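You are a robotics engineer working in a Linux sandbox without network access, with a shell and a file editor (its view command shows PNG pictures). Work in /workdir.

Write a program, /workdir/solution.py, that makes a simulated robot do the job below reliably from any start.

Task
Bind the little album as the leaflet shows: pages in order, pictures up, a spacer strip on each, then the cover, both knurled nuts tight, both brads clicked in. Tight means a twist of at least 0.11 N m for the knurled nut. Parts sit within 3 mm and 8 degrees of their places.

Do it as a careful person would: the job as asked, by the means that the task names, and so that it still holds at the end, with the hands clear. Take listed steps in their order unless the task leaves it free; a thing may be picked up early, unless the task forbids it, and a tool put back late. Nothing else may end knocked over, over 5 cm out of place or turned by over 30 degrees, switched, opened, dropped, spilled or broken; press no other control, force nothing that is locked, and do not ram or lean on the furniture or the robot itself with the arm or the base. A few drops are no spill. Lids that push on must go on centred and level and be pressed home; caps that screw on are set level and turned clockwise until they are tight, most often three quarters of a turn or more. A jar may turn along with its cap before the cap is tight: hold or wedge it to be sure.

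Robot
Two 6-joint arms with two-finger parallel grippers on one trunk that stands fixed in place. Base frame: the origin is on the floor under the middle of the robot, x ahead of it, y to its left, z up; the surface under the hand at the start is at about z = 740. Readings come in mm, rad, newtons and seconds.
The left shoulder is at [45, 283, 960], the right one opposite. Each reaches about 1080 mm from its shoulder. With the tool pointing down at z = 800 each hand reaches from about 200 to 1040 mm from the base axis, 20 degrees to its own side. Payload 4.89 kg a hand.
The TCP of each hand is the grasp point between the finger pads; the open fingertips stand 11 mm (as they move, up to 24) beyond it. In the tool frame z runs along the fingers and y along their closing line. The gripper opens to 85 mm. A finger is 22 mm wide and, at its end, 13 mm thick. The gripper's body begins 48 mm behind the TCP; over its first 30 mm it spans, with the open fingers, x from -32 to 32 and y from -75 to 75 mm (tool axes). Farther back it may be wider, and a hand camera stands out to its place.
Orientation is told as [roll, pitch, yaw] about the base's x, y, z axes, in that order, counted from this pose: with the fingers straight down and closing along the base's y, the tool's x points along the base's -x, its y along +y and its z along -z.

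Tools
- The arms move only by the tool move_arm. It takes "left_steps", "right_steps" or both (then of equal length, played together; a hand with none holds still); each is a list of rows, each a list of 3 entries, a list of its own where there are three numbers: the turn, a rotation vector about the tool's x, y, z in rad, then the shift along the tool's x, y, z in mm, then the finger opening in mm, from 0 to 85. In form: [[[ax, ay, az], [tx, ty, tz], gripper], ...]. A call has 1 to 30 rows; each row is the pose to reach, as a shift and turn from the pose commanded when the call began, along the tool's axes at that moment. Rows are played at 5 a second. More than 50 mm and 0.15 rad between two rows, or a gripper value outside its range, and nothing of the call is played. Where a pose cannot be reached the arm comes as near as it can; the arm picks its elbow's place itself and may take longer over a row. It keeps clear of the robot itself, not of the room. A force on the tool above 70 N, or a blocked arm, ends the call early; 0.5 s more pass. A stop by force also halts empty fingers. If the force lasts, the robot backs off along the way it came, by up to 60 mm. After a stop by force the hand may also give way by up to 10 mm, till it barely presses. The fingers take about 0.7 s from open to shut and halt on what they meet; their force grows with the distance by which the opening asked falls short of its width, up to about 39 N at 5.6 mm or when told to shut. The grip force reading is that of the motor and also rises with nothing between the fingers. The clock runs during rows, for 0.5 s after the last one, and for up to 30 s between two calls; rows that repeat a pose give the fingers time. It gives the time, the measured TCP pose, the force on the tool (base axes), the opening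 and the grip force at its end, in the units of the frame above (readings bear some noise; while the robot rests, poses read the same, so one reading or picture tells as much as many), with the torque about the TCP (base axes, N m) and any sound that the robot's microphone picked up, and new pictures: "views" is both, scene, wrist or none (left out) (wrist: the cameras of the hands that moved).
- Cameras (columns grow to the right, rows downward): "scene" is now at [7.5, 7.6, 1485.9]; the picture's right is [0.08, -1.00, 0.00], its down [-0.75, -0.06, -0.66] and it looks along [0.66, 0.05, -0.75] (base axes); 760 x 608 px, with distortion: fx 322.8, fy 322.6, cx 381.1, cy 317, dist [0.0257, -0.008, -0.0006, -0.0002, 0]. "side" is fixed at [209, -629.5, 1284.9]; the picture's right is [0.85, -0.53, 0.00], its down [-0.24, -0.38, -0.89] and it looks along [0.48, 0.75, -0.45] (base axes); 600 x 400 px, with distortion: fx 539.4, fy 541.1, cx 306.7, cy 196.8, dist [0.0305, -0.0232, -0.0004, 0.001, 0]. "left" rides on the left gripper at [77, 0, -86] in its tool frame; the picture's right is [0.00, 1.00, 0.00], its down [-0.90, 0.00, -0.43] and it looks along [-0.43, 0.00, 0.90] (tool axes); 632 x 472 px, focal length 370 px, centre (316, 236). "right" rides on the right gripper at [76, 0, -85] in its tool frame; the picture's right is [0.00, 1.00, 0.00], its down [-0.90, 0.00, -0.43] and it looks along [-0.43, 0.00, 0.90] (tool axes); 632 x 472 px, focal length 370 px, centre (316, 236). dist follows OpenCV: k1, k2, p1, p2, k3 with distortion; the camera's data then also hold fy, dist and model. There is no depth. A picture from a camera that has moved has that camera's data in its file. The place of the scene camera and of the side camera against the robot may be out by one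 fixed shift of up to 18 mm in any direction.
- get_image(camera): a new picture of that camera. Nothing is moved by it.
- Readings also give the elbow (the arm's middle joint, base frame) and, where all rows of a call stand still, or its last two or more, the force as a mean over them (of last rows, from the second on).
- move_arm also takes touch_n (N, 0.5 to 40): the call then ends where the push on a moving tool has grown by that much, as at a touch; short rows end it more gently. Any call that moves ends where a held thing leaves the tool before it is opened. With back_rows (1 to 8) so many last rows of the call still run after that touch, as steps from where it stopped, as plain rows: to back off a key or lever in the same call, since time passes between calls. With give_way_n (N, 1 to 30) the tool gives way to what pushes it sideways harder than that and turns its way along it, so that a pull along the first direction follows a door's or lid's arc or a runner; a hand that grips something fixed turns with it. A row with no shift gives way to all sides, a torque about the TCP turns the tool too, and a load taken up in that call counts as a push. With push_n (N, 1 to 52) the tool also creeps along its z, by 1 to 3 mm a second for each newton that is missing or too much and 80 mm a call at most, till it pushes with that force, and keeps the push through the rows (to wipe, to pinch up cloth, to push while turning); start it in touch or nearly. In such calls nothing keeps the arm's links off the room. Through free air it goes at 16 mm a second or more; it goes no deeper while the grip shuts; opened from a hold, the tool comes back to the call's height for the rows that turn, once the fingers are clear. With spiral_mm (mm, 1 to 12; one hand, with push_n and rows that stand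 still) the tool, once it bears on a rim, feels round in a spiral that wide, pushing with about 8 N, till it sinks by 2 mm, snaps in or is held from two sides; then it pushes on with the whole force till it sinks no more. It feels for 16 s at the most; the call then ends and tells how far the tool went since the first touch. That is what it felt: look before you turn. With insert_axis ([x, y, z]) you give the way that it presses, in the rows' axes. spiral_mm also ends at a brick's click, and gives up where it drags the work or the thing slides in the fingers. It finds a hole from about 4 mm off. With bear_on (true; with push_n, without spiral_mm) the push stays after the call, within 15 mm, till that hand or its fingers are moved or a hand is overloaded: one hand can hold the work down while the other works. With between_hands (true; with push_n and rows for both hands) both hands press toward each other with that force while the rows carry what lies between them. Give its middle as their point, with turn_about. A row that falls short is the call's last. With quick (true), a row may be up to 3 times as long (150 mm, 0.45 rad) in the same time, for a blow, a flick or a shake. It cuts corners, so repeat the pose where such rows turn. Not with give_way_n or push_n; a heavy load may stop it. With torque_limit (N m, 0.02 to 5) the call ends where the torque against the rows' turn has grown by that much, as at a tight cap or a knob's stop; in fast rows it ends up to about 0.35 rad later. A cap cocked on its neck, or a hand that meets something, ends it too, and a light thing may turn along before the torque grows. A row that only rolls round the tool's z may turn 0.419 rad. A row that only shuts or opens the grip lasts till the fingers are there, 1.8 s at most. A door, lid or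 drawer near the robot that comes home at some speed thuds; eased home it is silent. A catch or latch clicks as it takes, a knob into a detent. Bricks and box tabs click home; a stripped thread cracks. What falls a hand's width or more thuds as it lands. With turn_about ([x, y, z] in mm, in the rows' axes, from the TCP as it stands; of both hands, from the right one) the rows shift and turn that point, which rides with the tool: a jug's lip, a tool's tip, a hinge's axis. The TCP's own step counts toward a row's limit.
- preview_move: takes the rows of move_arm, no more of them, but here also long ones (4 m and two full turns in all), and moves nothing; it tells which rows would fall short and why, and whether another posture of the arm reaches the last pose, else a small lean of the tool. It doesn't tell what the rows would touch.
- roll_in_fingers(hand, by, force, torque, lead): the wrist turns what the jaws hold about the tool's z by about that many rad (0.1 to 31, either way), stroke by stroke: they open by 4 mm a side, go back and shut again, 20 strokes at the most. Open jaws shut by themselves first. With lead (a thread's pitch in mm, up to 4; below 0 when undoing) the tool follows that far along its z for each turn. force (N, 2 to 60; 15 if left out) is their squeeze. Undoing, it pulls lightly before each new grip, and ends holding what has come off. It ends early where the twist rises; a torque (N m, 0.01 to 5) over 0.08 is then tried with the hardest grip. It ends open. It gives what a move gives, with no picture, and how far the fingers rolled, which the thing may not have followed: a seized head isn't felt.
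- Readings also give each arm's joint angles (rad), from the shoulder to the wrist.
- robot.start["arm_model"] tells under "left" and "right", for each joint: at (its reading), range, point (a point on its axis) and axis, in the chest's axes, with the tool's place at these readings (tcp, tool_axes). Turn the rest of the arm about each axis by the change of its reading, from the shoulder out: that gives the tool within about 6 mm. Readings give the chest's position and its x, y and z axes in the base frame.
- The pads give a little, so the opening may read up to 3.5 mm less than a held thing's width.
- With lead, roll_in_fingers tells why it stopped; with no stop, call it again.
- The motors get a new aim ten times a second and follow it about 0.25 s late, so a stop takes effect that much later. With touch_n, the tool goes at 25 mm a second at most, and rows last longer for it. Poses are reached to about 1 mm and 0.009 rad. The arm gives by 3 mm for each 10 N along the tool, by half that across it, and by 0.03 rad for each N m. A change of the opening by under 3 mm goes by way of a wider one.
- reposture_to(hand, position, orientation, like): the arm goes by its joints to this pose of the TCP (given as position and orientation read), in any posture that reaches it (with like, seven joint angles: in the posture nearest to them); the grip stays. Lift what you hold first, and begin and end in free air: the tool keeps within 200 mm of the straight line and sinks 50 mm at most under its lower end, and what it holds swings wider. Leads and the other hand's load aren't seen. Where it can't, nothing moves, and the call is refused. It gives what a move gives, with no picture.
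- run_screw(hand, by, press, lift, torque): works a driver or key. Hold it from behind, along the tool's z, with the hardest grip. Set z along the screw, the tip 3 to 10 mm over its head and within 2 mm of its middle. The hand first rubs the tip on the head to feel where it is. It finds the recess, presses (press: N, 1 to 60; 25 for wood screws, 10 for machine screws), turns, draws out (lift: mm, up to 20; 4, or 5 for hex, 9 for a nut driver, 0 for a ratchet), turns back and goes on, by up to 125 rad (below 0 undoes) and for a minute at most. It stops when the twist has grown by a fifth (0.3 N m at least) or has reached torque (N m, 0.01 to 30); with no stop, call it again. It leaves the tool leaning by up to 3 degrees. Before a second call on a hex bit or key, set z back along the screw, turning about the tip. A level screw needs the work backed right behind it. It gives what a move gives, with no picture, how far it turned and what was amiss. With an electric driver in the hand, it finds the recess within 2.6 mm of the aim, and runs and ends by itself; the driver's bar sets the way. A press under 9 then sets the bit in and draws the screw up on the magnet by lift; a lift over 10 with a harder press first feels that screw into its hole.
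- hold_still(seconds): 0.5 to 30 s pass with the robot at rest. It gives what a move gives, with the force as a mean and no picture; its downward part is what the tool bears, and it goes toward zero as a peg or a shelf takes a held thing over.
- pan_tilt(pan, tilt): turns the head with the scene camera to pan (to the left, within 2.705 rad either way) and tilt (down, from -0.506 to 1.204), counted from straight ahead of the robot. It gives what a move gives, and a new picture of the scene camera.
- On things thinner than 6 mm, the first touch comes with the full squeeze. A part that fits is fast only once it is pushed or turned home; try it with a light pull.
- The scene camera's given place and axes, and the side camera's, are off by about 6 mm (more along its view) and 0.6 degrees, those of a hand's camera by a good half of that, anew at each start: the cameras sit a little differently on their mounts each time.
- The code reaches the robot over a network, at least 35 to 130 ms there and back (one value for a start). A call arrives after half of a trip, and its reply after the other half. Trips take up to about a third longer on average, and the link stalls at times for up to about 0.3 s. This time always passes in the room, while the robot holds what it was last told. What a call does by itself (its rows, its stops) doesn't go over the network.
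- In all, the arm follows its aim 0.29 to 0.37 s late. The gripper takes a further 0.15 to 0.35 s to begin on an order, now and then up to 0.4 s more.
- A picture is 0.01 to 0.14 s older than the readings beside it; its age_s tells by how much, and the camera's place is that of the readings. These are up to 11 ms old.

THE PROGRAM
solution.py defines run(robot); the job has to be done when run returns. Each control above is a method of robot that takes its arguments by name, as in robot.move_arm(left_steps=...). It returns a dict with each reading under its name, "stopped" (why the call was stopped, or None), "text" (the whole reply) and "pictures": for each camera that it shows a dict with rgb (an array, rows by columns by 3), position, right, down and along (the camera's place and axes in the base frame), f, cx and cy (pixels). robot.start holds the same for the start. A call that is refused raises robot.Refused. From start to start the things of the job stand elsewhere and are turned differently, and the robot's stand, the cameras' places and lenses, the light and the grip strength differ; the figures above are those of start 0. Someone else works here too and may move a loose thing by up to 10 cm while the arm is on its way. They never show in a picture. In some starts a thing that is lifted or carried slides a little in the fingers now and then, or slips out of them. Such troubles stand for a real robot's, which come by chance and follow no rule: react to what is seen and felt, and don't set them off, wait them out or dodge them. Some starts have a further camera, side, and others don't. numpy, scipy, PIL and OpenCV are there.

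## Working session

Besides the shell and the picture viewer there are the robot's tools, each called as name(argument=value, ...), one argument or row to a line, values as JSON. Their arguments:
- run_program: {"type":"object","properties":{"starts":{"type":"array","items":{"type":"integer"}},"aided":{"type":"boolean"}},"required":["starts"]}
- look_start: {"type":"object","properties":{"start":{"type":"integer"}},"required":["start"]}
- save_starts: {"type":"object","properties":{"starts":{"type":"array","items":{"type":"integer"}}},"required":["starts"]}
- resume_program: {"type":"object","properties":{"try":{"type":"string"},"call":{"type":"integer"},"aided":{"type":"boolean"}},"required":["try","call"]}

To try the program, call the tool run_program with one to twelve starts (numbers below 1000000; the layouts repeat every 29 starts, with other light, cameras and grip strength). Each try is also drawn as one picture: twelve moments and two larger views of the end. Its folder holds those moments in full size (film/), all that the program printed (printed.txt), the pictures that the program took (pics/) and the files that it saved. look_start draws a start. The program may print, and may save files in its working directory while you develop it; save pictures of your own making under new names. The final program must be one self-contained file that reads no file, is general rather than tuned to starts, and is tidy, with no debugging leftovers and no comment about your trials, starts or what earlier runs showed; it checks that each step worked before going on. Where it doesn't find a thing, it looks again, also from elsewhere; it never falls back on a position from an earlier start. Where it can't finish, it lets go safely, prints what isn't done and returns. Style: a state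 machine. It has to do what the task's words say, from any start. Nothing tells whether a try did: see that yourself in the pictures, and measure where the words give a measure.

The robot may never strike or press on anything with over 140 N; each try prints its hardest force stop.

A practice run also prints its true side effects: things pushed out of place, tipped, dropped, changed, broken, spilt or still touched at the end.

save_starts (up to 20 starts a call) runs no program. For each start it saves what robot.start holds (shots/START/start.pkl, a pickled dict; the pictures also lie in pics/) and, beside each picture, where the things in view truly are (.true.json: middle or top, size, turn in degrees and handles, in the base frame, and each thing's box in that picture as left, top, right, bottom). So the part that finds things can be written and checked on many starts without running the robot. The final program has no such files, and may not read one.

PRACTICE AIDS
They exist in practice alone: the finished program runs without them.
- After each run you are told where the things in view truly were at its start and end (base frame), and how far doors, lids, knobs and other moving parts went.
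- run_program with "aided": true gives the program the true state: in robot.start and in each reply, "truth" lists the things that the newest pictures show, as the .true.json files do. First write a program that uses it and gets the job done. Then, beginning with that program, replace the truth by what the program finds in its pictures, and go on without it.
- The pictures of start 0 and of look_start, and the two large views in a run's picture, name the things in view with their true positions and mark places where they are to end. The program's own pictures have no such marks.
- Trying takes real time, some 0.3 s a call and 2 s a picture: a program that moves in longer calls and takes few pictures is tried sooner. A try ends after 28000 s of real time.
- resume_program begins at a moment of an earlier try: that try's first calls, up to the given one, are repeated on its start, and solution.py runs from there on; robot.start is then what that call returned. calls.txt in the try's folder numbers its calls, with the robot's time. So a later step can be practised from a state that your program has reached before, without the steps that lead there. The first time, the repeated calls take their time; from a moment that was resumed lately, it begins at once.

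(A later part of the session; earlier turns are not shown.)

```bash
cd /workdir; cat src/p1_geometry.py src/p2_models.py
```

```text
import enum
import itertools
import math
from dataclasses import dataclass

import cv2
import numpy as np
from scipy import ndimage
from scipy.optimize import least_squares
from scipy.spatial.transform import Rotation

# ---------------------------------------------------------------------------
# Geometry: poses are 4 x 4 matrices, lengths are mm, angles are rad.
# ---------------------------------------------------------------------------

UP = np.array([0.0, 0.0, 1.0])
DOWN_AXES = np.diag([-1.0, 1.0, -1.0])
inv = np.linalg.inv
norm = np.linalg.norm


def pose(position=(0, 0, 0), axes=np.eye(3)):
    result = np.eye(4)
    result[:3, :3], result[:3, 3] = axes, position
    return result


def turn(vector):
    return cv2.Rodrigues(np.array(vector, float))[0]


def turn_vector(axes):
    return Rotation.from_matrix(axes[:3, :3]).as_rotvec()


def spin(angle):
    return turn([0, 0, angle])


def nudge(six):
    """A small motion: a shift in mm, then a turn in hundredths of a radian."""
    return pose(six[:3], turn(np.asarray(six[3:6]) / 100))


def shifted(frame, shift):
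    return pose(frame[:3, 3] + shift, frame[:3, :3])


def at_height(frame, z):
    return shifted(frame, UP * (z - frame[2, 3]))


def flipped(frame):
    return frame @ pose(axes=DOWN_AXES)


def apply(frame, points):
    return np.asarray(points, float) @ frame[:3, :3].T + frame[:3, 3]


def unit(vector):
    return np.asarray(vector, float) / max(norm(vector), 1e-9)


def wrap(angle, period=2 * math.pi):
    return (angle + period / 2) % period - period / 2


def tilt(frame):
    return math.acos(np.clip(frame[2, 2], -1, 1))


def swing(start, end):
    """The shortest turn, as a vector, that takes one direction to another."""
    axis = np.cross(start, end)
    return unit(axis) * math.atan2(norm(axis), np.dot(start, end))


def heading(frame):
    """How far a frame is turned about its z once that is swung upright."""
    level = turn(swing(frame[:3, 2], UP)) @ frame[:3, :3]
    return math.atan2(level[1, 0], level[0, 0])


def hand_axes(yaw, lean_x=0.0, lean_y=0.0):
    return turn([lean_x, lean_y, 0]) @ spin(yaw) @ DOWN_AXES


def hand_angles(frame):
    """The inverse of hand_axes."""
    axes = frame[:3, :3] @ DOWN_AXES
    return np.array([heading(axes), *swing(UP, axes[:, 2])[:2]])


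def corners(xs, ys, zs):
    return np.array(list(itertools.product(xs, ys, zs)), float)


# ---------------------------------------------------------------------------
# The kit. Places are in the board's frame: the origin is under the middle of
# the back cover, on the felt; x points to the leaflet and y to the pages.
# ---------------------------------------------------------------------------

TABLE_HEIGHT, BOARD_THICKNESS = 740.0, 9.0
BOARD_X, BOARD_Y = (-205.0, 125.0), (-360.0, 360.0)
TABLE_FRONT, TABLE_RIGHT = -235.0, -505.0
# The leaflet leans back behind the board: its foot and half its width, and the same for all of where it may stand.
LEAFLET, LEAFLET_ZONE, LEAFLET_SLOPE, LEAFLET_HEIGHT = (152.0, 205.0), (138.0, 268.0), 0.49, 270.0
POSTS, POST_TOP = ((20.0, -36.0), (20.0, 36.0)), 58.0
BRAD_HOLES = ((-14.0, -41.0), (-14.0, 41.0))
BACK_COVER_TOP, LAYER, COVER_TOP = 5.5, 7.0, 46.0
THREAD_START, THREAD_PITCH = 51.3, 0.8
RAIL_TOP = 9.0
PAGE_RESTS = {"red page": (-32, 295), "yellow page": (-135, 152), "blue page": (71, 152),
              "green page": (-135, 295), "purple page": (-32, 152), "front cover": (71, 295)}

# Boxes are (x, y, size in x, size in y, bottom, top).
PEGS = [(x, y, 18, 8, 0, 9) for x in (-150, -92, -34, 24, 82) for y in (-106, -198)]
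BLOCK = (-80, -286, 24, 80, 0, 12)
JIG = ([(side * 33.85, 0, 9.8, 131.5, 0, 4.7) for side in (-1, 1)]
       + [(0, side * 60.85, 77.5, 9.8, 0, 4.7) for side in (-1, 1)])
RAILS = [(x, y + side * 45, 42, 8, 0, RAIL_TOP) for x, y in PAGE_RESTS.values() for side in (-1, 1)]
BOARD_RIM = ([(x, 0, 0.1, 720, -BOARD_THICKNESS, 0) for x in BOARD_X]
             + [(-40, y, 330, 0.1, -BOARD_THICKNESS, 0) for y in BOARD_Y])
WOODWORK = PEGS + [BLOCK] + JIG + RAILS + BOARD_RIM
BACK_COVER = (0, 0, 57, 111, 0, BACK_COVER_TOP)
POST_BOXES = [(x, y, 5, 5, 0, POST_TOP) for x, y in POSTS]

# Tints are (log red / green, log green / blue), less the felt's.
WOOD, BRASS, TEAL = (0.14, 0.28), (0.2, 0.73), (-0.38, -0.22)
PINK, YELLOW, ORANGE = (0.4, -0.22), (0.12, 0.82), (0.55, 0.75)


def box_corners(box, margin=0.0):
    x, y, size_x, size_y, bottom, top = box
    half_x, half_y = size_x / 2 + margin, size_y / 2 + margin
    return corners((x - half_x, x + half_x), (y - half_y, y + half_y), (bottom, top))


def box_sides(box):
    x, y, size_x, size_y, bottom, top = box
    return ([(x + side * size_x / 2, y, 0.1, size_y, bottom, top) for side in (-1, 1)]
            + [(x, y + side * size_y / 2, size_x, 0.1, bottom, top) for side in (-1, 1)])


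def circle(x, y, radius, heights, count=12):
    angles = np.arange(count) * 2 * math.pi / count
    return np.array([[x + radius * math.cos(a), y + radius * math.sin(a), z] for z in heights for a in angles])


def plate(size_x, size_y, radius, heights, x=0.0):
    """The corners of a plate with rounded corners."""
    reach_x, reach_y = size_x / 2 - radius, size_y / 2 - radius
    return np.vstack([circle(x + sx * reach_x, sy * reach_y, radius, heights) for sx in (-1, 1) for sy in (-1, 1)])


def two_sides(xs, ys, bottom, top):
    return corners(xs, ys, np.linspace(bottom, top, 3))


@dataclass(eq=False)
class Handle:
    """Where the fingers may take a part."""
    skin: np.ndarray        # points that the pads may touch
    spare: float            # how far over the lowest of them the fingertips stay
    axis: int = 0           # the axis of a flat part along which the fingers shut
    raised: bool = False    # whether it stands on the part's face, so that the fingertips cannot pass it


@dataclass(eq=False)
class Kind:
    """A sort of part. Its frame is in the middle of its body, with z up and y along it."""
    name: str
    family: str
    tints: tuple        # one for each colour of the model
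    solids: list        # (corners of a convex piece, index of its tint)
    marks: list         # corners of each hole or picture in the top face
    handles: list
    rest: float         # the frame's height over what the part stands on

    @property
    def flat(self):
        return self.family in ("page", "strip")

    @property
    def top(self):
        return max(piece[:, 2].max() for piece, _ in self.solids)

    @property
    def skin(self):
        return self.handles[0].skin

    @property
    def points(self):
        return np.vstack([self.skin] + [piece for piece, _ in self.solids])


def long_sides(width, thickness):
    return Handle(two_sides((-width / 2, width / 2), np.arange(-54, 54.1, 2), -thickness / 2, thickness / 2), spare=-2.0)


def page_kind(name, tint, thickness, picture, handles=()):
    top = thickness / 2
    holes = [circle(x, y, 3.2, [top]) for x, y in POSTS]
    return Kind(name, "page", (tint,), [(plate(56, 110, 5, (-top, top)), 0)], holes + [picture],
                [long_sides(56, thickness), *handles], rest=top)


PHOTO = plate(30, 80, 0.1, [5.3], x=-8.5)
PHOTO_HANDLES = [Handle(two_sides((-23.5, 6.5), np.arange(-40, 40.1, 2), 1.6, 5.3), spare=0.2, raised=True),
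                 Handle(two_sides(np.arange(-23.5, 6.6, 2), (-40, 40), 1.6, 5.3), spare=0.2, axis=1, raised=True)]
PAGES = [page_kind(name, tint, 3.2, PHOTO, PHOTO_HANDLES) for name, tint in (
    ("red page", (0.75, -0.02)), ("yellow page", YELLOW), ("blue page", (-0.35, -0.52)),
    ("green page", (-0.4, 0.43)), ("purple page", (0.26, -0.57)))]
YELLOW_PAGE = PAGES[1]
COVER = page_kind("front cover", TEAL, 5.6, plate(24, 56, 0.1, [3], x=-11))
STRIP = Kind("spacer strip", "strip", (WOOD,), [(plate(16, 110, 3, (-2, 2)), 0)],
             [circle(0, y, 3.2, [2]) for _, y in POSTS], [long_sides(16, 4)], rest=2.0)
# The nut is drawn wider at the top, since its bright face spreads in a picture and its dark foot fades.
NUT = Kind("knurled nut", "nut", (BRASS,), [(np.vstack([circle(0, 0, 12.7, [6], 24), circle(0, 0, 11.1, [-6], 24)]), 0)],
           [circle(0, 0, 2.75, [6.2])], [Handle(circle(0, 0, 11.2, np.linspace(-6, 6, 7), 36), spare=3.0)], rest=6.0)
PETAL_AXES = circle(0, 0, 6.7, [0], 6)[:, [1, 0]]
PETALS = [np.vstack([circle(x, y, 3.5, [-5]), circle(x, y, 4, [3.7]), circle(x, y, 2.6, [5.2])]) for x, y in PETAL_AXES]
BRAD_EYE = np.vstack([circle(0, 0, 3.55, [5.3]), circle(0, 0, 2, [6])])
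BRAD_PIN = np.vstack([circle(0, 0, 1.8, (-5, -8.5)), circle(0, 0, 1, [-10])])
BRAD_SKIN = np.vstack([circle(x, y, 3.7, np.linspace(-5, 4, 5)) for x, y in PETAL_AXES] + [BRAD_EYE])
# The middle of the brad's underside shimmers between its two tints; it is drawn in a third colour that stands for either.
BRAD = Kind("daisy brad", "brad", (PINK, YELLOW),
            [(petal, 0) for petal in PETALS] + [(BRAD_EYE, 1), (BRAD_PIN, 1), (circle(0, 0, 7.2, [-5]), 2)], [],
            [Handle(BRAD_SKIN, spare=2.0)], rest=10.0)

LEAFLET_STEPS = [kind for page in PAGES for kind in (page, STRIP)] + [COVER, NUT, NUT, BRAD, BRAD]


def tip_reach(opening):
    """How far the fingertips stand beyond the TCP."""
    return float(np.interp(opening, [0, 8, 16, 23, 30, 40, 56, 70, 85],
                           [24.2, 24.3, 24.3, 24.0, 23.4, 22.4, 19.8, 16.0, 10.8]))


def finger_solids(opening):
    """The fingers and their links as convex pieces in the tool's frame."""
    half, tip, solids = opening / 2, tip_reach(opening), []
    for side in (-1, 1):
        solids.append(np.vstack([corners((-11.2, 11.2), (side * half, side * (half + 8)), (tip, tip - 38)),
                                 corners((-11.2, 11.2), [side * (half + 14)], (tip - 12, tip - 38))]))
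        solids.append(np.vstack([corners((-14, 14), (side * (half + 6), side * (half + 28)), (tip - 30, tip - 45)),
                                 corners((-19.5, 19.5), (side * (half / 2 + 4), side * (0.6 * half + 48)), (-48, -36))]))
    return solids


HAND_BODY = np.vstack([corners((-32, 0, 32), (-70, -35, 0, 35, 70), (-48, -78)), corners((50, 102), (-26, 26), (-62, -110)),
                       circle(0, 0, 48, (-110, -160)), circle(0, 0, 70, (-200, -280))])


def hand_points(opening, shut_to=None):
    """Points on the underside of the hand, with the way that the fingertips sweep as they shut."""
    half, tip, along = opening / 2, tip_reach(opening), np.linspace(-11, 11, 7)
    points = [corners(along, half + np.array([0, 4, 8, 11.8]), [tip]), corners(along, [half + 14], [tip - 14]),
              corners((-11, 11), (half, half + 12), (tip - 7, tip - 14, tip - 22)),
              corners((-14, 0, 14), (half + 18, half + 26), [tip - 32]), corners((-20, 0, 20), [0.6 * half + 48], [-36]),
              corners((-19.5, -15, 15, 19.5), (half + 2, half + 8, half + 14), [tip - 38])]
    if shut_to is not None:
        for width in np.linspace(shut_to + 1.5, opening, 3):
            points.append(corners(along, (width / 2, width / 2 + 11), [tip_reach(width)]))
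    points = np.vstack(points)
    return np.vstack([points, points * [1, -1, 1], HAND_BODY])


SHUT_HAND = np.vstack([hand_points(0) + [0, dy, 0] for dy in (-1.5, 1.5)])


class Bench:
    """What stands on the table: the board with its fittings, the album so far and loose things."""

    ORIGIN, SHAPE = np.array([-330.0, -640.0]), (750, 1160)
    LOOSE_HEIGHT = 15.0

    def __init__(self):
        self.placed = []
        x, y = np.meshgrid(*(np.arange(n) + o for n, o in zip(self.SHAPE, self.ORIGIN)), indexing="ij")
        on_board = (abs(x - np.mean(BOARD_X)) < np.ptp(BOARD_X) / 2 + 0.5) & (abs(y) < BOARD_Y[1] + 0.5)
        self.floor = np.where(on_board, 0.0, np.where(y < TABLE_RIGHT - 10, 10.0, -BOARD_THICKNESS))
        self.cells = np.dstack([x, y, self.floor]).astype(np.float32)
        self.leaflet, self.near_leaflet = (
            np.where(abs(y) < half, np.clip((x - foot) / LEAFLET_SLOPE, 0, LEAFLET_HEIGHT) - BOARD_THICKNESS, -99.0)
            for foot, half in (LEAFLET, LEAFLET_ZONE))
        self.loose = np.zeros(self.SHAPE, bool)
        self.refresh()

    def boxes(self, only=None):
        """The parts that are in place, or only those of one kind, as boxes."""
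        boxes = []
        for kind, place in self.placed:
            if only in (None, kind):
                points = apply(place, np.vstack([kind.skin] + kind.marks))
                low, high = points.min(0), points.max(0)
                boxes.append((*(low + high)[:2] / 2, *(high - low + 2 * (not kind.flat))[:2], low[2], high[2]))
        return boxes

    def album(self):
        """The album so far, as one box."""
        return (*BACK_COVER[:5], max([BACK_COVER_TOP] + [place[2, 3] + kind.rest for kind, place in self.placed if kind.flat]))

    def off_album(self, point):
        """The level way from the album's outline to a point that is lower than its top; zero for other points."""
        low, high = box_corners(self.album())[[0, -1]]
        return (point - np.clip(point, low, high))[:2] * (point[2] < high[2])

    def album_may_hide(self, point, eye):
        way = self.off_album(point)
        return way.any() and (way * self.off_album(eye * [1, 1, 0]) <= 0).all()

    def fixtures(self):
        return WOODWORK + [BACK_COVER] + POST_BOXES + self.boxes()

    def lookalikes(self, kind):
        """Fixed things that have the colour of this kind of part or may stand in front of it."""
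        if kind is STRIP:
            return POST_BOXES + WOODWORK + [side for box in self.boxes(STRIP) for side in box_sides(box)[1:]]
        if kind is NUT:
            return POST_BOXES + self.boxes(NUT) + [side for box in self.boxes(YELLOW_PAGE) for side in box_sides(box)]
        return POST_BOXES + self.boxes(kind)

    def seats(self, kind):
        """The poses in which the next part of this kind sits in the album."""
        layer = BACK_COVER_TOP + LAYER * len(self.boxes(STRIP))
        if kind is STRIP:
            return [pose([POSTS[0][0], 0, layer + LAYER - kind.rest], spin(yaw)) for yaw in (0, math.pi)]
        if kind.flat:
            return [pose([0, 0, layer + kind.rest])]
        spots, height = (POSTS, COVER_TOP + 6) if kind is NUT else (BRAD_HOLES, COVER_TOP + 5)
        return [pose([*spot, height], spin(k * math.pi / 3)) for spot in spots for k in range(6)
                if all(norm(place[:2, 3] - spot) > 5 for _, place in self.placed)]

    def refresh(self):
        """Rebuilds the height maps: of what is certain, of all that may be in the way, and of that with room around it."""
        self.fixed = np.maximum(self.floor, self.leaflet)
        for box in self.fixtures():
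            (i0, j0, _), (i1, j1, _) = np.round(box_corners(box, 0.3)[[0, -1]] - [*self.ORIGIN, 0]).astype(int)
            patch = self.fixed[i0:i1 + 1, j0:j1 + 1]
            np.maximum(patch, box[5], out=patch)
        self.cautious = np.maximum(np.maximum(self.fixed, self.near_leaflet), self.floor + self.LOOSE_HEIGHT * self.loose)
        self.roomy = cv2.dilate(np.maximum(self.cautious, self.LOOSE_HEIGHT).astype(np.float32), np.ones((41, 41)))

    def lookup(self, grid, points):
        index = np.round(np.asarray(points)[..., :2] - self.ORIGIN).astype(int)
        return grid[np.clip(index[..., 0], 0, self.SHAPE[0] - 1), np.clip(index[..., 1], 0, self.SHAPE[1] - 1)]

    def clearances(self, grid, frame, points):
        placed = apply(frame, points)
        return placed[:, 2] - self.lookup(grid, placed)

    def safe_height(self, frame, points):
        """The lowest height at which a frame can travel here with these points."""
        return frame[2, 3] + 8 - self.clearances(self.roomy, frame, points).min()

    def support(self, kind, place):
        """The height of what a part would stand on if it lay level at this place."""
        half_x, half_y = (kind.skin.max(axis=0)[:2] - 1.5) if kind.flat else (6, 6) if kind is NUT else (0, 0)
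        sole = corners(np.linspace(-half_x, half_x, 5), np.linspace(-half_y, half_y, 25), [0])
        return float(self.lookup(self.fixed, apply(pose(place[:3, 3], spin(heading(place))), sole)).max())

    def has_room_for(self, kind, place):
        """Whether a part can be in this pose without being sunk in something."""
        return np.percentile(self.clearances(self.fixed, place, kind.skin), 35) > -7

    def window(self, centre, radius):
        low, high = (np.clip(np.round(centre[:2] - self.ORIGIN + r), 0, self.SHAPE).astype(int) for r in (-radius, radius))
        return slice(low[0], high[0]), slice(low[1], high[1])

    def note_loose(self, views, centre, radius, but=None):
        """Marks as taken the spots where no view shows bare felt or table. but is a (kind, pose) to leave out."""
        window = self.window(centre, radius)
        points = self.cells[window] + np.float32([0, 0, 2.5])
        bare, foreign = np.zeros((2, *points.shape[:2]), bool)
        for view in views:
            known = view.cover([box_corners(box, 1.2) for box in self.fixtures()], grow=1)
            plain = norm(view.tints - np.float32([-0.02, -0.03]), axis=2) < 0.13
            if but:
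                plain |= view.cover([apply(but[1], piece) for piece, _ in but[0].solids], grow=4)
            state = view.sample(np.where(view.free & plain, 1, 2 * (view.free & ~known)).astype(np.uint8), points)
            bare |= state == 1
            foreign |= state == 2
        if but:
            x, y, _ = np.moveaxis(abs(apply(inv(but[1]), points + UP * (but[1][2, 3] - 2.5))), 2, 0)
            half_x, half_y, _ = but[0].skin.max(axis=0)
            bare |= ~foreign & (x < half_x + 6) & (y < half_y + 6)
        taken = cv2.morphologyEx((foreign & ~bare).astype(np.uint8), cv2.MORPH_OPEN, np.ones((3, 3))) > 0
        self.loose[window] = np.where(bare | foreign, taken, self.loose[window])
        self.refresh()

    @staticmethod
    def may_hold_parts(x, y):
        """Whether a spot is on the table and not behind the leaflet's foot."""
        return (x > TABLE_FRONT - 15) & (y > TABLE_RIGHT) & (y < 480) & (x < np.where(abs(y) < LEAFLET_ZONE[1], LEAFLET[0] + 5, 250))
```

```bash
cd /workdir; cat src/p3_vision.py
```

```text
# ---------------------------------------------------------------------------
# Seeing
# ---------------------------------------------------------------------------

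def log_tints(image):
    logs = np.log(image.astype(np.float32) + 4)
    return logs[..., :2] - logs[..., 1:]


def likeness(tints, tint):
    """From 0 to 1: how much of a pixel is of this tint rather than grey."""
    size = norm(tint)
    along = tints @ np.float32(tint) / size ** 2
    across = abs(tints @ np.float32([tint[1], -tint[0]])) / size
    most = 1.8 if tint == WOOD else 3.0
    return (np.clip((along - 0.44) / 0.2, 0, 1) * np.clip((most - along) / 0.2, 0, 1)
            * np.clip((0.18 - across) / 0.05, 0, 1)).astype(np.float32)


def board_from_scene(picture):
    """Where the coloured pages on their rests put the board, and how many pages agree."""
    step, z = 4.0, TABLE_HEIGHT + BOARD_THICKNESS
    xs, ys = np.arange(250, 1250, step), np.arange(-500, 800, step)
    points = corners(xs, ys, [z + RAIL_TOP]) - picture["position"]
    axes = np.array([picture["right"], picture["down"], picture["along"]])
    lens = np.array([[picture["f"], 0, picture["cx"]], [0, picture.get("fy", picture["f"]), picture["cy"]], [0, 0, 1]])
    rays = points @ axes.T
    rays[:, 2] = np.maximum(rays[:, 2], 0.5 * norm(rays[:, :2], axis=1))
    pixels = cv2.projectPoints(rays, np.zeros(3), np.zeros(3), lens, np.array(picture.get("dist", np.zeros(5))))[0]
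    image = cv2.remap(picture["rgb"], pixels.reshape(len(xs), len(ys), 2).astype(np.float32), None, cv2.INTER_LINEAR)
    tints = log_tints(image)
    tints -= np.median(tints[image.min(axis=2) > 40], axis=0)
    shares = [np.minimum(cv2.blur(likeness(tints, kind.tints[0]), (28, 14)) / 0.5, 1.3) for kind in PAGES + [COVER]]
    best = (-1.0, None)
    for yaw in sorted(np.arange(-0.3, 0.31, 0.05), key=abs):
        offsets = [np.round(spin(yaw)[:2, :2] @ rest / step).astype(int) for rest in PAGE_RESTS.values()]
        votes = sum(np.roll(share, -offset, axis=(0, 1)) for share, offset in zip(shares, offsets))
        votes = cv2.GaussianBlur(votes, (0, 0), 1.5)
        i, j = np.unravel_index(votes.argmax(), votes.shape)
        if votes[i, j] > best[0] + 0.15:
            best = (float(votes[i, j]), pose([xs[i], ys[j], z], spin(yaw)))
    return best


class View:
    """A hand camera's picture, with its place and with what the fingers leave free."""

    def __init__(self, arm):
        picture = arm.reply["pictures"][arm.side]
        self.arm, self.focal = arm, picture["f"]
        self.middle = np.array([picture["cx"], picture["cy"]]) - 0.5
        self.image = cv2.GaussianBlur(picture["rgb"].astype(np.float32), (0, 0), 0.6)
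        self.hand_in_base = pose(arm.reply[arm.side + "_position"], camera_axes(picture) @ arm.stated_eye[:3, :3].T)
        self.width = arm.width
        self.update()

    def update(self):
        """Takes over the arm's present calibration."""
        self.hand = inv(self.arm.board) @ self.hand_in_base
        self.camera = self.hand @ self.arm.eye
        self.tints = log_tints(self.image) - self.arm.felt
        self.free = ~self.cover([apply(self.hand, piece) for piece in finger_solids(self.width)], grow=2)
        self.free[-75:, :50] = self.free[-75:, -50:] = False
        self.evidences = {}

    def project(self, points, camera=None):
        camera = self.camera if camera is None else camera
        rays = (np.asarray(points) - camera[:3, 3]) @ camera[:3, :3]
        return rays[..., :2] / np.maximum(rays[..., 2:], 5.0) * self.focal + self.middle

    def sample(self, image, points):
        """An image's values at a grid of points; 0 outside it."""
        mode = cv2.INTER_NEAREST if image.dtype == np.uint8 else cv2.INTER_LINEAR
        return cv2.remap(image, self.project(points).astype(np.float32), None, mode)

    def cover(self, solids, grow=0):
        """The pixels that these convex pieces cover."""
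        mask = np.zeros(self.image.shape[:2], np.uint8)
        for piece in solids:
            cv2.fillConvexPoly(mask, cv2.convexHull(np.round(self.project(piece)).astype(np.int32)), 1)
        return cv2.dilate(mask, np.ones((2 * grow + 1,) * 2, np.uint8)) > 0

    def evidence(self, kind, bench):
        """For each of a kind's tints where it shows, and how much each pixel counts."""
        if kind not in self.evidences:
            layers = np.dstack([likeness(self.tints, tint) for tint in kind.tints])
            hidden = self.cover([box_corners(box, 0.8) for box in bench.lookalikes(kind)], grow=1)
            body = layers[..., 0]
            if kind is NUT:
                green = self.image[..., 1]
                glare = (green > np.clip(0.92 * green.max(), 195, 215)) & (self.tints[..., 0] < 0.08)
                body[glare & (self.tints[..., 1] > 0.15)] = 1
                hidden |= glare & (body < 0.5) & ((self.tints[..., 1] > 0.02) | (green > 0.97 * green.max()))
            if kind is BRAD:
                layers[..., 1] = np.maximum(layers[..., 1], likeness(self.tints, ORANGE))
                amid = cv2.morphologyEx(body, cv2.MORPH_CLOSE, cv2.getStructuringElement(cv2.MORPH_ELLIPSE, (41, 41)))
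                body[:] = np.maximum(body, amid * (norm(self.tints, axis=2) > 0.25) - layers[..., 1])
            if kind in (NUT, STRIP):
                light = self.image[..., 0] * body
                around = cv2.morphologyEx(light, cv2.MORPH_CLOSE, cv2.getStructuringElement(cv2.MORPH_ELLIPSE, (25, 25)))
                body *= np.clip((self.image[..., 0] / (around + 1) - 0.6) / 0.2, 0, 1)
            self.evidences[kind] = layers, (self.free * ~hidden).astype(np.float32)
        return self.evidences[kind]


def camera_axes(picture):
    return Rotation.from_matrix(np.c_[picture["right"], picture["down"], picture["along"]]).as_matrix()


def top_edges(x, y, size_x, size_y, z, outward=1):
    """Points along a level rectangle, each with the direction that leads off the wood."""
    rows = []
    for axis, half, other in ((0, size_x / 2, size_y / 2), (1, size_y / 2, size_x / 2)):
        for side, offset in itertools.product((-1, 1), np.linspace(2.5 - other, other - 2.5, max(2, round(other / 1.8)))):
            row = np.array([x, y, z, 0, 0, 0], float)
            row[[axis, 1 - axis, 3 + axis]] += side * half, offset, side * outward
            rows.append(row)
    return np.array(rows)


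BOARD_EDGES = np.vstack([top_edges(0, 0, 77.5, 131.5, 4.7), top_edges(0, 0, 57.9, 111.9, 4.7, -1)]
                        + [top_edges(x, y, size_x - 0.2, size_y - 0.2, top) for x, y, size_x, size_y, _, top in PEGS + [BLOCK]])


def find_edges(view, camera, free, reach):
    """Looks for the woodwork's top edges within reach pixels of where they should show."""
    points, outward = BOARD_EDGES[:, :3], BOARD_EDGES[:, 3:]
    pixels = view.project(points, camera)
    along = view.project(points + 0.3 * np.cross(UP, outward), camera) - pixels
    normals = np.c_[along[:, 1], -along[:, 0]] / (norm(along, axis=1)[:, None] + 1e-9)
    normals *= np.sign(((view.project(points + 0.3 * outward, camera) - pixels) * normals).sum(1))[:, None]
    steps = np.arange(-reach - 2.5, reach + 2.6, 0.5)
    line = (pixels[:, None] + normals[:, None] * steps[None, :, None]).astype(np.float32)
    seen = cv2.remap(free.astype(np.uint8), line, None, cv2.INTER_NEAREST).all(axis=1)
    profile = cv2.remap(view.image, line, None, cv2.INTER_LINEAR)
    wood = cv2.remap(likeness(view.tints, WOOD), line, None, cv2.INTER_LINEAR)[:, :-8]
    light = profile.sum(axis=2)
    drop = (light[:, 3:-5] - light[:, 5:-3]) / math.sqrt(3)
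    peak = (drop >= np.roll(drop, 1, axis=1)) & (drop > np.roll(drop, -1, axis=1))
    bright = (light[:, :-8] / (light.max(axis=1, keepdims=True) + 1)) ** 4
    merit = peak * drop * wood * bright / (1 + (steps[4:-4] / (1.5 * reach)) ** 2)
    rows, best = np.arange(len(points)), np.clip(merit.argmax(axis=1), 1, merit.shape[1] - 2)
    before, at, after = (drop[rows, best + k] for k in (-1, 0, 1))
    offset = steps[4:-4][best] + 0.25 * np.clip((before - after) / np.minimum(before - 2 * at + after, -1e-6), -1, 1)
    found = seen & (merit[rows, best] > 3)
    return points[found], (pixels + normals * offset[:, None])[found], normals[found]


def board_shift(four):
    return nudge([*four[:3], 0, 0, four[3]])


def fit_board(views, bench, spread, reaches):
    """Fits the camera's mount (6 numbers) and the board's place (4) to the woodwork's edges.

    spread tells how far each number may be off. Returns the numbers, how many edges fit and their share."""
    def cameras(x):
        return [inv(board_shift(x[6:])) @ view.camera @ nudge(x[:6]) for view in views]

    def misses(x):
        return np.concatenate([((view.project(points, camera) - pixels) * normals).sum(1)
                               for view, camera, (points, pixels, normals) in zip(views, cameras(x), edges)])

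    free = [view.free & ~view.cover([box_corners(box) for box in bench.boxes()]) for view in views]
    x = np.zeros(10)
    for reach in reaches:
        edges = [find_edges(view, camera, mask, reach) for view, camera, mask in zip(views, cameras(x), free)]
        scaled = least_squares(lambda s: np.r_[misses(s * spread), 0.3 * s], x / spread, loss="soft_l1" if reach > 4 else "cauchy",
                               f_scale=max(0.3, reach / 8), x_scale=1 / np.maximum(spread, 0.1), max_nfev=15).x
        x = scaled * spread
    good = abs(misses(x)) < 0.7
    return x, int(good.sum()), good.mean() if len(good) else 0.0


def best_match(maps, templates):
    """For each cell the best score of any template on any map, and which map and template gave it."""
    scores = np.array([[cv2.filter2D(values, -1, template, borderType=cv2.BORDER_REPLICATE) for template in templates]
                       for values in maps]).reshape(-1, *maps[0].shape)
    return scores.max(axis=0), np.divmod(scores.argmax(axis=0), len(templates))


def jig_from_view(view):
    """The shift of the board that lays the jig and the pegs on the wood in a view."""
    step, xs, ys = 1.5, np.arange(-240, 240.1, 1.5), np.arange(-300, 300.1, 1.5)
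    grid = corners(xs, ys, [5]).reshape(len(xs), len(ys), 3)
    wood = view.sample(likeness(view.tints, WOOD) * view.free, grid).astype(np.float32)
    teal = view.sample(likeness(view.tints, TEAL) * view.free, grid).astype(np.float32)
    yaws, local = np.arange(-0.15, 0.151, 0.025), corners(*[np.arange(-84, 84.1, step)] * 2, [0]).reshape(113, 113, 3)
    templates = []
    for yaw in yaws:
        x, y, _ = np.moveaxis(abs(local @ spin(yaw)), 2, 0)
        inside, rim = (x < 28) & (y < 55), (x > 29) & (x < 38.5) & (y < 65.5) | (y > 56) & (y < 65.5) & (x < 38.5)
        templates.append(np.float32(rim / rim.sum() - inside / inside.sum()) / 2)
    score, (_, which) = best_match([wood - teal], templates)
    i, j = np.unravel_index(score.argmax(), score.shape)
    return float(score[i, j]), pose([xs[i], ys[j], 0], spin(yaws[which[i, j]]))


def footprint_template(kind, yaw, step):
    """Weights that add up a kind's tint over its footprint and take off what lies around it."""
    reach = step * math.ceil((70 if kind.flat else 22) / step)
    axis = np.arange(-reach, reach + 0.1, step)
    x, y, _ = np.moveaxis(corners(axis, axis, [0]).reshape(len(axis), len(axis), 3) @ spin(yaw), 2, 0)
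    if kind is STRIP:
        inside, around = (abs(x) < 5.5) & (abs(y) < 53), (abs(x) > 12) & (abs(x) < 18) & (abs(y) < 53) | (abs(x) < 6) & (abs(y) > 58)
    elif kind.flat:
        inside = (abs(x) < 27) & (abs(y) < 54) & ((x > 12) | (abs(y) > 44))
        around = (abs(x) < 36) & (abs(y) < 63) & ((abs(x) > 31) | (abs(y) > 58)) | (abs(x + 8) < 12) & (abs(y) < 30)
    else:
        inside, around = np.hypot(x, y) < 9, abs(np.hypot(x, y) - 19) < 3
    return np.float32(inside / inside.sum() - (0.4 if kind.flat else 0.8) * around / around.sum())


def spot(kind, views, bench, centre, radius, heights):
    """Likely poses of parts of a kind at one of these heights, the best first, as (score, pose)."""
    step = 2.0 if kind.flat else 1.5
    cells = bench.cells[bench.window(centre, radius)]
    xs, ys = (np.arange(cells[0, 0, k], cells[-1, -1, k], step) for k in (0, 1))
    grid = corners(xs, ys, [0]).reshape(len(xs), len(ys), 3)
    allowed, album = bench.may_hold_parts(grid[..., 0], grid[..., 1]), bench.album()

    def mosaic(z):
        total, weights = np.full(grid.shape[:2], 0.3e-4), np.full(grid.shape[:2], 1e-4)
        for view in views:
            layers, weight = view.evidence(kind, bench)
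            shown = layers[..., 0]
            if kind is BRAD:
                shown = np.minimum(layers.sum(axis=2), cv2.morphologyEx(shown, cv2.MORPH_CLOSE, np.ones((35, 35))))
            nearness = (300 / norm(grid - view.camera[:3, 3], axis=2)) ** 8
            total += nearness * view.sample(shown * weight, grid + UP * z)
            weights += nearness * view.sample(weight, grid + UP * z)
        return np.float32(total / weights) * ((z > album[5] - 5) | (abs(grid[..., :2]) > np.divide(album[2:4], 2)).any(axis=2))

    maps = [mosaic(z) for z in heights]
    yaws = np.arange(0, math.pi * (1 if kind is STRIP else 2), math.pi / 30 if kind is STRIP else math.pi / 18) if kind.flat else [0.0]
    score, (which_map, which_yaw) = best_match(maps, [footprint_template(kind, yaw, step) for yaw in yaws])
    score[~allowed] = 0
    found = []
    while score.max() > 0.42 and len(found) < 10:
        i, j = np.unravel_index(score.argmax(), score.shape)
        place = pose([xs[i], ys[j], heights[which_map[i, j]]], spin(yaws[which_yaw[i, j]]))
        found.append((float(score[i, j]), place))
        x, y, _ = np.moveaxis(abs(apply(inv(place), grid)), 2, 0)
        score[(x < (18 if kind is STRIP else 60)) & (y < 85) if kind.flat else np.hypot(x, y) < 21] = 0
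    return found


class Matcher:
    """Draws a part's model into some views and moves it until it covers the part's tints."""

    FINE = 3

    def __init__(self, kind, views, bench, near, room=12):
        self.kind, self.patches = kind, []
        self.pieces = [piece for piece, _ in kind.solids] + kind.marks
        self.points, self.splits = np.vstack(self.pieces), np.cumsum([len(piece) for piece in self.pieces])[:-1]
        self.middles = np.array([piece.mean(axis=0) for piece, _ in kind.solids])
        for view in views:
            layers, weight = view.evidence(kind, bench)
            if bench.album_may_hide(near[:3, 3], view.camera[:3, 3]):
                weight = weight * ~view.cover([box_corners(bench.album(), 0.5)])
            pixels = view.project(apply(near, self.points))
            margin = room * view.focal / norm(near[:3, 3] - view.camera[:3, 3])
            (u0, v0), (u1, v1) = (np.clip(np.round(edge), 0, weight.shape[::-1]).astype(int)
                                  for edge in (pixels.min(axis=0) - margin, pixels.max(axis=0) + margin))
            if u1 - u0 > 15 and v1 - v0 > 15:
                self.patches.append((view, np.array([u0, v0]), layers[v0:v1, u0:u1], weight[v0:v1, u0:u1, None]))

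    def draw(self, place, view, corner, layers):
        if self.kind is NUT and place[2, 2] < 0:
            place = flipped(place)
        pixels = (view.project(apply(place, self.points)) - corner + 0.5) * self.FINE - 0.5
        hulls = [cv2.convexHull(piece) for piece in np.split(np.round(pixels * 16).astype(np.int32), self.splits)]
        eye = apply(inv(place), view.camera[:3, 3])
        height, width = layers.shape[:2]
        canvas = np.zeros((height * self.FINE, width * self.FINE, 3 if self.kind is BRAD else 1), np.uint8)
        for k in np.argsort(-norm(self.middles - eye, axis=1)):
            cv2.fillConvexPoly(canvas, hulls[k], (255 * np.eye(3)[self.kind.solids[k][1]]).tolist(), shift=4)
        if eye[2] > 0:
            for hull in hulls[len(self.middles):]:
                cv2.fillConvexPoly(canvas, hull, 0, shift=4)
        drawn = np.atleast_3d(cv2.resize(canvas, (width, height), interpolation=cv2.INTER_AREA)) * np.float32(1 / 255)
        if self.kind is BRAD:
            return drawn[..., :2] + drawn[..., 2:] * np.dstack([1 - layers[..., 1], layers[..., 1]])
        return drawn

    def misses(self, place, blur):
        """The blurred difference between drawing and pictures, thinned out to match the blur."""
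        skip = max(1, int(blur))
        parts = [cv2.GaussianBlur((self.draw(place, view, corner, layers) - layers) * weight, (0, 0), blur)
                 for view, corner, layers, weight in self.patches]
        return np.concatenate([part[::skip, ::skip].ravel() for part in parts] + [[0.0]]) * skip

    def cost(self, place, blur=1.0):
        return float(np.square(self.misses(place, blur)).sum())

    def refine(self, place, spread, blurs=(4, 2, 1), axes=None):
        """Gauss-Newton. spread tells how far each of the six numbers of a nudge, in these axes, may go."""
        pivot = pose(place[:3, 3], place[:3, :3] if axes is None else axes)
        spread = np.asarray(spread, float)
        moving, x = np.flatnonzero(spread), np.zeros(6)
        probes = np.array([0.4, 0.4, 0.6, 1, 3, 1] if self.kind.flat else [0.4, 0.4, 0.6, 5, 5, 5])

        def moved(six):
            return pivot @ nudge(six) @ inv(pivot) @ place

        def total(six, residual):
            return residual @ residual + np.square(six[moving] / spread[moving]).sum()

        for blur in blurs:
            residual = self.misses(moved(x), blur)
            for _ in range(5):
                slopes = np.array([(self.misses(moved(x + np.eye(6)[k] * probes[k]), blur) - residual) / probes[k] for k in moving])
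                stiffness = np.diag(1 / spread[moving] ** 2)
                change = np.zeros(6)
                change[moving] = -np.linalg.solve(slopes @ slopes.T + stiffness, slopes @ residual + stiffness @ x[moving])
                trials = [(x + share * change, self.misses(moved(x + share * change), blur)) for share in (0.5, 1, 2)]
                best = min(trials, key=lambda trial: total(*trial))
                gain = total(x, residual) - total(*best)
                if gain > 0:
                    x, residual = best
                if gain < 0.004 * total(x, residual):
                    break
        return moved(x)

    def agreement(self, place, unseen=0.0):
        """The share of the model that shows its tints, in the worst of the views that see it well.

        If none does, the best view counts; if that sees hardly any of it, the answer is unseen."""
        results = [(0.12, unseen)]
        for view, corner, layers, weight in self.patches:
            drawn = self.draw(place, view, corner, layers).sum(axis=2, keepdims=True)
            seen, tinted = (drawn * weight).sum(), (drawn * weight * np.minimum(layers.sum(axis=2, keepdims=True), 1)).sum()
            results.append(((seen - 30) / (drawn.sum() + 1), tinted / (seen + 1e-6)))
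        return float(min((share for visible, share in results if visible > 0.3), default=max(results)[1]))


def attitudes(kind, place):
    """Poses to start from: the ways that a part may lie."""
    if kind.flat:
        turns = [(0.25, 0, 0), (0.6, 0, 0), (0, 0.8, 0)] + [(0, 0.35, 0)] * (kind is not STRIP)
        return [place] + [place @ pose(axes=turn(side * np.array(vector))) for vector in turns for side in (-1, 1)]
    leans = [(0.0, 0.0)] + [(lean, k * 2 * math.pi / count) for lean, count in ((0.55, 8), (1.05, 10), (1.57, 12)) for k in range(count)]
    if kind is BRAD:
        leans += [(math.pi - lean, way) for lean, way in leans if lean < 1.5]
    spins = np.arange(3) * math.pi / 9 if kind is BRAD else [0.0]
    return [pose(place[:3, 3], spin(way) @ turn([lean, 0, 0]) @ spin(twist)) for lean, way in leans for twist in spins]


def levelled(place, z):
    return pose([*place[:2, 3], z], spin(heading(place)))


@dataclass
class Sighting:
    """A part as it was seen: its pose, whether it lies level, and how well the model fits."""
    place: np.ndarray
    level: bool
    agreement: float


def shows_collar(views, place):
    """Whether a nut's upper face bears the collar of its underside, whose wall shows as a dark arc."""
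    darkness = []
    for view in views:
        eye = apply(inv(place), view.camera[:3, 3])
        rays = math.atan2(eye[1], eye[0]) + np.linspace(-0.7, 0.7, 9)
        grid = np.array([[[r * math.cos(ray), r * math.sin(ray), 5.0] for r in np.arange(2, 11.1, 0.25)] for ray in rays])
        light = view.sample(view.image[..., 0], apply(place, grid))
        dip = 1 - (light + 1) / (cv2.morphologyEx(light, cv2.MORPH_CLOSE, np.ones((1, 15))) + 1)
        darkness.append(np.median(dip[:, 8:-8].max(axis=1)))
    return max(darkness) > 0.2


def shows_pin(views, place):
    """Whether a brad's upper face bears the pin, which is darker than its surroundings, while the eye is brighter."""
    middle = apply(place, [circle(0, 0, radius, [6.0], 24) for radius in (0.6, 1.2, 1.8)])
    around = apply(place, [circle(0, 0, radius, [5.0], 24) for radius in (4.8, 5.5, 6.2)])
    return np.mean([np.percentile(view.sample(view.image[..., 1], middle), 30)
                    / (np.median(view.sample(view.image[..., 1], around)) + 1) for view in views]) < 1


def faces_mixed_up(kind, views, place, top):
    """Whether a fitted pose has a part's underside where its top is."""
    face_down = place[2, 2] < 0
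    if kind.flat:
        return kind is STRIP and face_down
    if abs(place[2, 2]) < 0.45:
        return kind is NUT and place[:3, 2] @ top < 0
    return face_down != (shows_collar if kind is NUT else shows_pin)(views, flipped(place) if face_down else place)


def fit_part(kind, views, bench, rough, top=UP):
    """The pose of the part near a rough one, from views that show it from different sides.

    top is the way that the top of a nut is believed to face, should it stand on its rim."""
    matcher = Matcher(kind, views, bench, rough)
    spread = [10, 10, 10, 30, 60, 20] if kind.flat else [10, 10, 10, 60, 60, 0 if kind is NUT else 60]
    starts = sorted(attitudes(kind, rough), key=lambda place: matcher.cost(place, 2))[:5]
    fits = [matcher.refine(place, spread, (4, 2)) for place in starts + [rough]]
    place = matcher.refine(min(fits, key=matcher.cost), spread, (1,))
    if faces_mixed_up(kind, views, place, top):
        place = matcher.refine(flipped(place), spread, (2, 1)) if kind is BRAD else flipped(place)
    inverted = place[2, 2] < 0
    upright = flipped(place) if inverted else place
    height = bench.support(kind, place) + (kind.top if inverted else kind.rest)
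    pitched = kind.flat and abs(place[2, 1]) > 0.035
    level = abs(height - place[2, 3]) < 3 + inverted and not pitched and tilt(upright) < (0.45 if kind is STRIP or inverted else 0.22)
    # Against the bright table a strip looks narrow, as if it were rolled; but one that lies this low cannot be.
    if kind is STRIP and not pitched and place[2, 3] < kind.rest + 2.5 - BOARD_THICKNESS:
        level, height = True, kind.rest - BOARD_THICKNESS
    if level:
        place = levelled(upright, height)
        place = matcher.refine(flipped(place) if inverted else place, [5, 5, 0, 0, 0, spread[5]], (1,))
    return Sighting(place, level, matcher.agreement(place) * bench.has_room_for(kind, place))


def spot_leaning(kind, views, bench, centre):
    """The rough pose of a page or strip in any attitude: it is where the rays through its tint cross. None if they do not."""
    across, heights = np.arange(-96, 97, 3), np.arange(-6, 85, 3)
    grid = corners(centre[0] + across, centre[1] + across, heights).reshape(-1, len(heights), 3)
    shown = bench.may_hold_parts(grid[..., 0], grid[..., 1]) * 1.0
    for view in views:
        layers, weight = view.evidence(kind, bench)
        shown *= view.sample(layers[..., 0] * weight, grid)
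    lumps = ndimage.label(shown.reshape(len(across), len(across), -1) > 0.5, np.ones((3, 3, 3)))[0].ravel()
    middles = [grid.reshape(-1, 3)[lumps == k].mean(axis=0) for k in np.flatnonzero(np.bincount(lumps) > 200) if k]
    if not middles:
        return None
    middle = min(middles, key=lambda point: norm((point - centre)[:2]))
    matcher = Matcher(kind, views, bench, pose(middle), room=50)
    turns = [(0.4, 0, 0), (0.8, 0, 0), (1.15, 0, 0)] + [(0, 0.6, 0), (0, 1.1, 0)] * (kind is not STRIP)
    starts = [pose(middle, spin(yaw) @ turn(side * np.array(vector))) for vector in turns for side in (-1, 1)
              for yaw in np.arange(18) * math.pi / (18 if kind is STRIP else 9)]
    starts.sort(key=lambda place: matcher.cost(place, 4))
    return min((matcher.refine(place, [20, 20, 20, 40, 40, 40], (8, 4)) for place in starts[:6]), key=matcher.cost)


def sight(kind, views, bench, centre, top, least_score):
    """The part of a kind that close views show nearest to a spot, or None."""
    def distance(place):
        return norm((place[:3, 3] - centre)[:2])

    highest = min(bench.fixed[bench.window(centre, 50)].max(), POST_TOP) if abs(centre[0]) < 90 else RAIL_TOP
    found = spot(kind, views, bench, centre, 170, kind.rest + np.arange(-BOARD_THICKNESS, max(highest, RAIL_TOP) + 1, 9))
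    found = [place for score, place in found if score > least_score]
    sighting = fit_part(kind, views, bench, min(found, key=distance), top) if found else None
    doubtful = sighting is None or sighting.agreement < 0.85
    if kind.flat and (doubtful or distance(sighting.place) > 50):
        rough = spot_leaning(kind, views, bench, centre)
        leaning = None if rough is None else fit_part(kind, views, bench, rough)
        if leaning and leaning.agreement > 0.85 and (doubtful or distance(leaning.place) < distance(sighting.place)):
            return leaning
    return sighting
```

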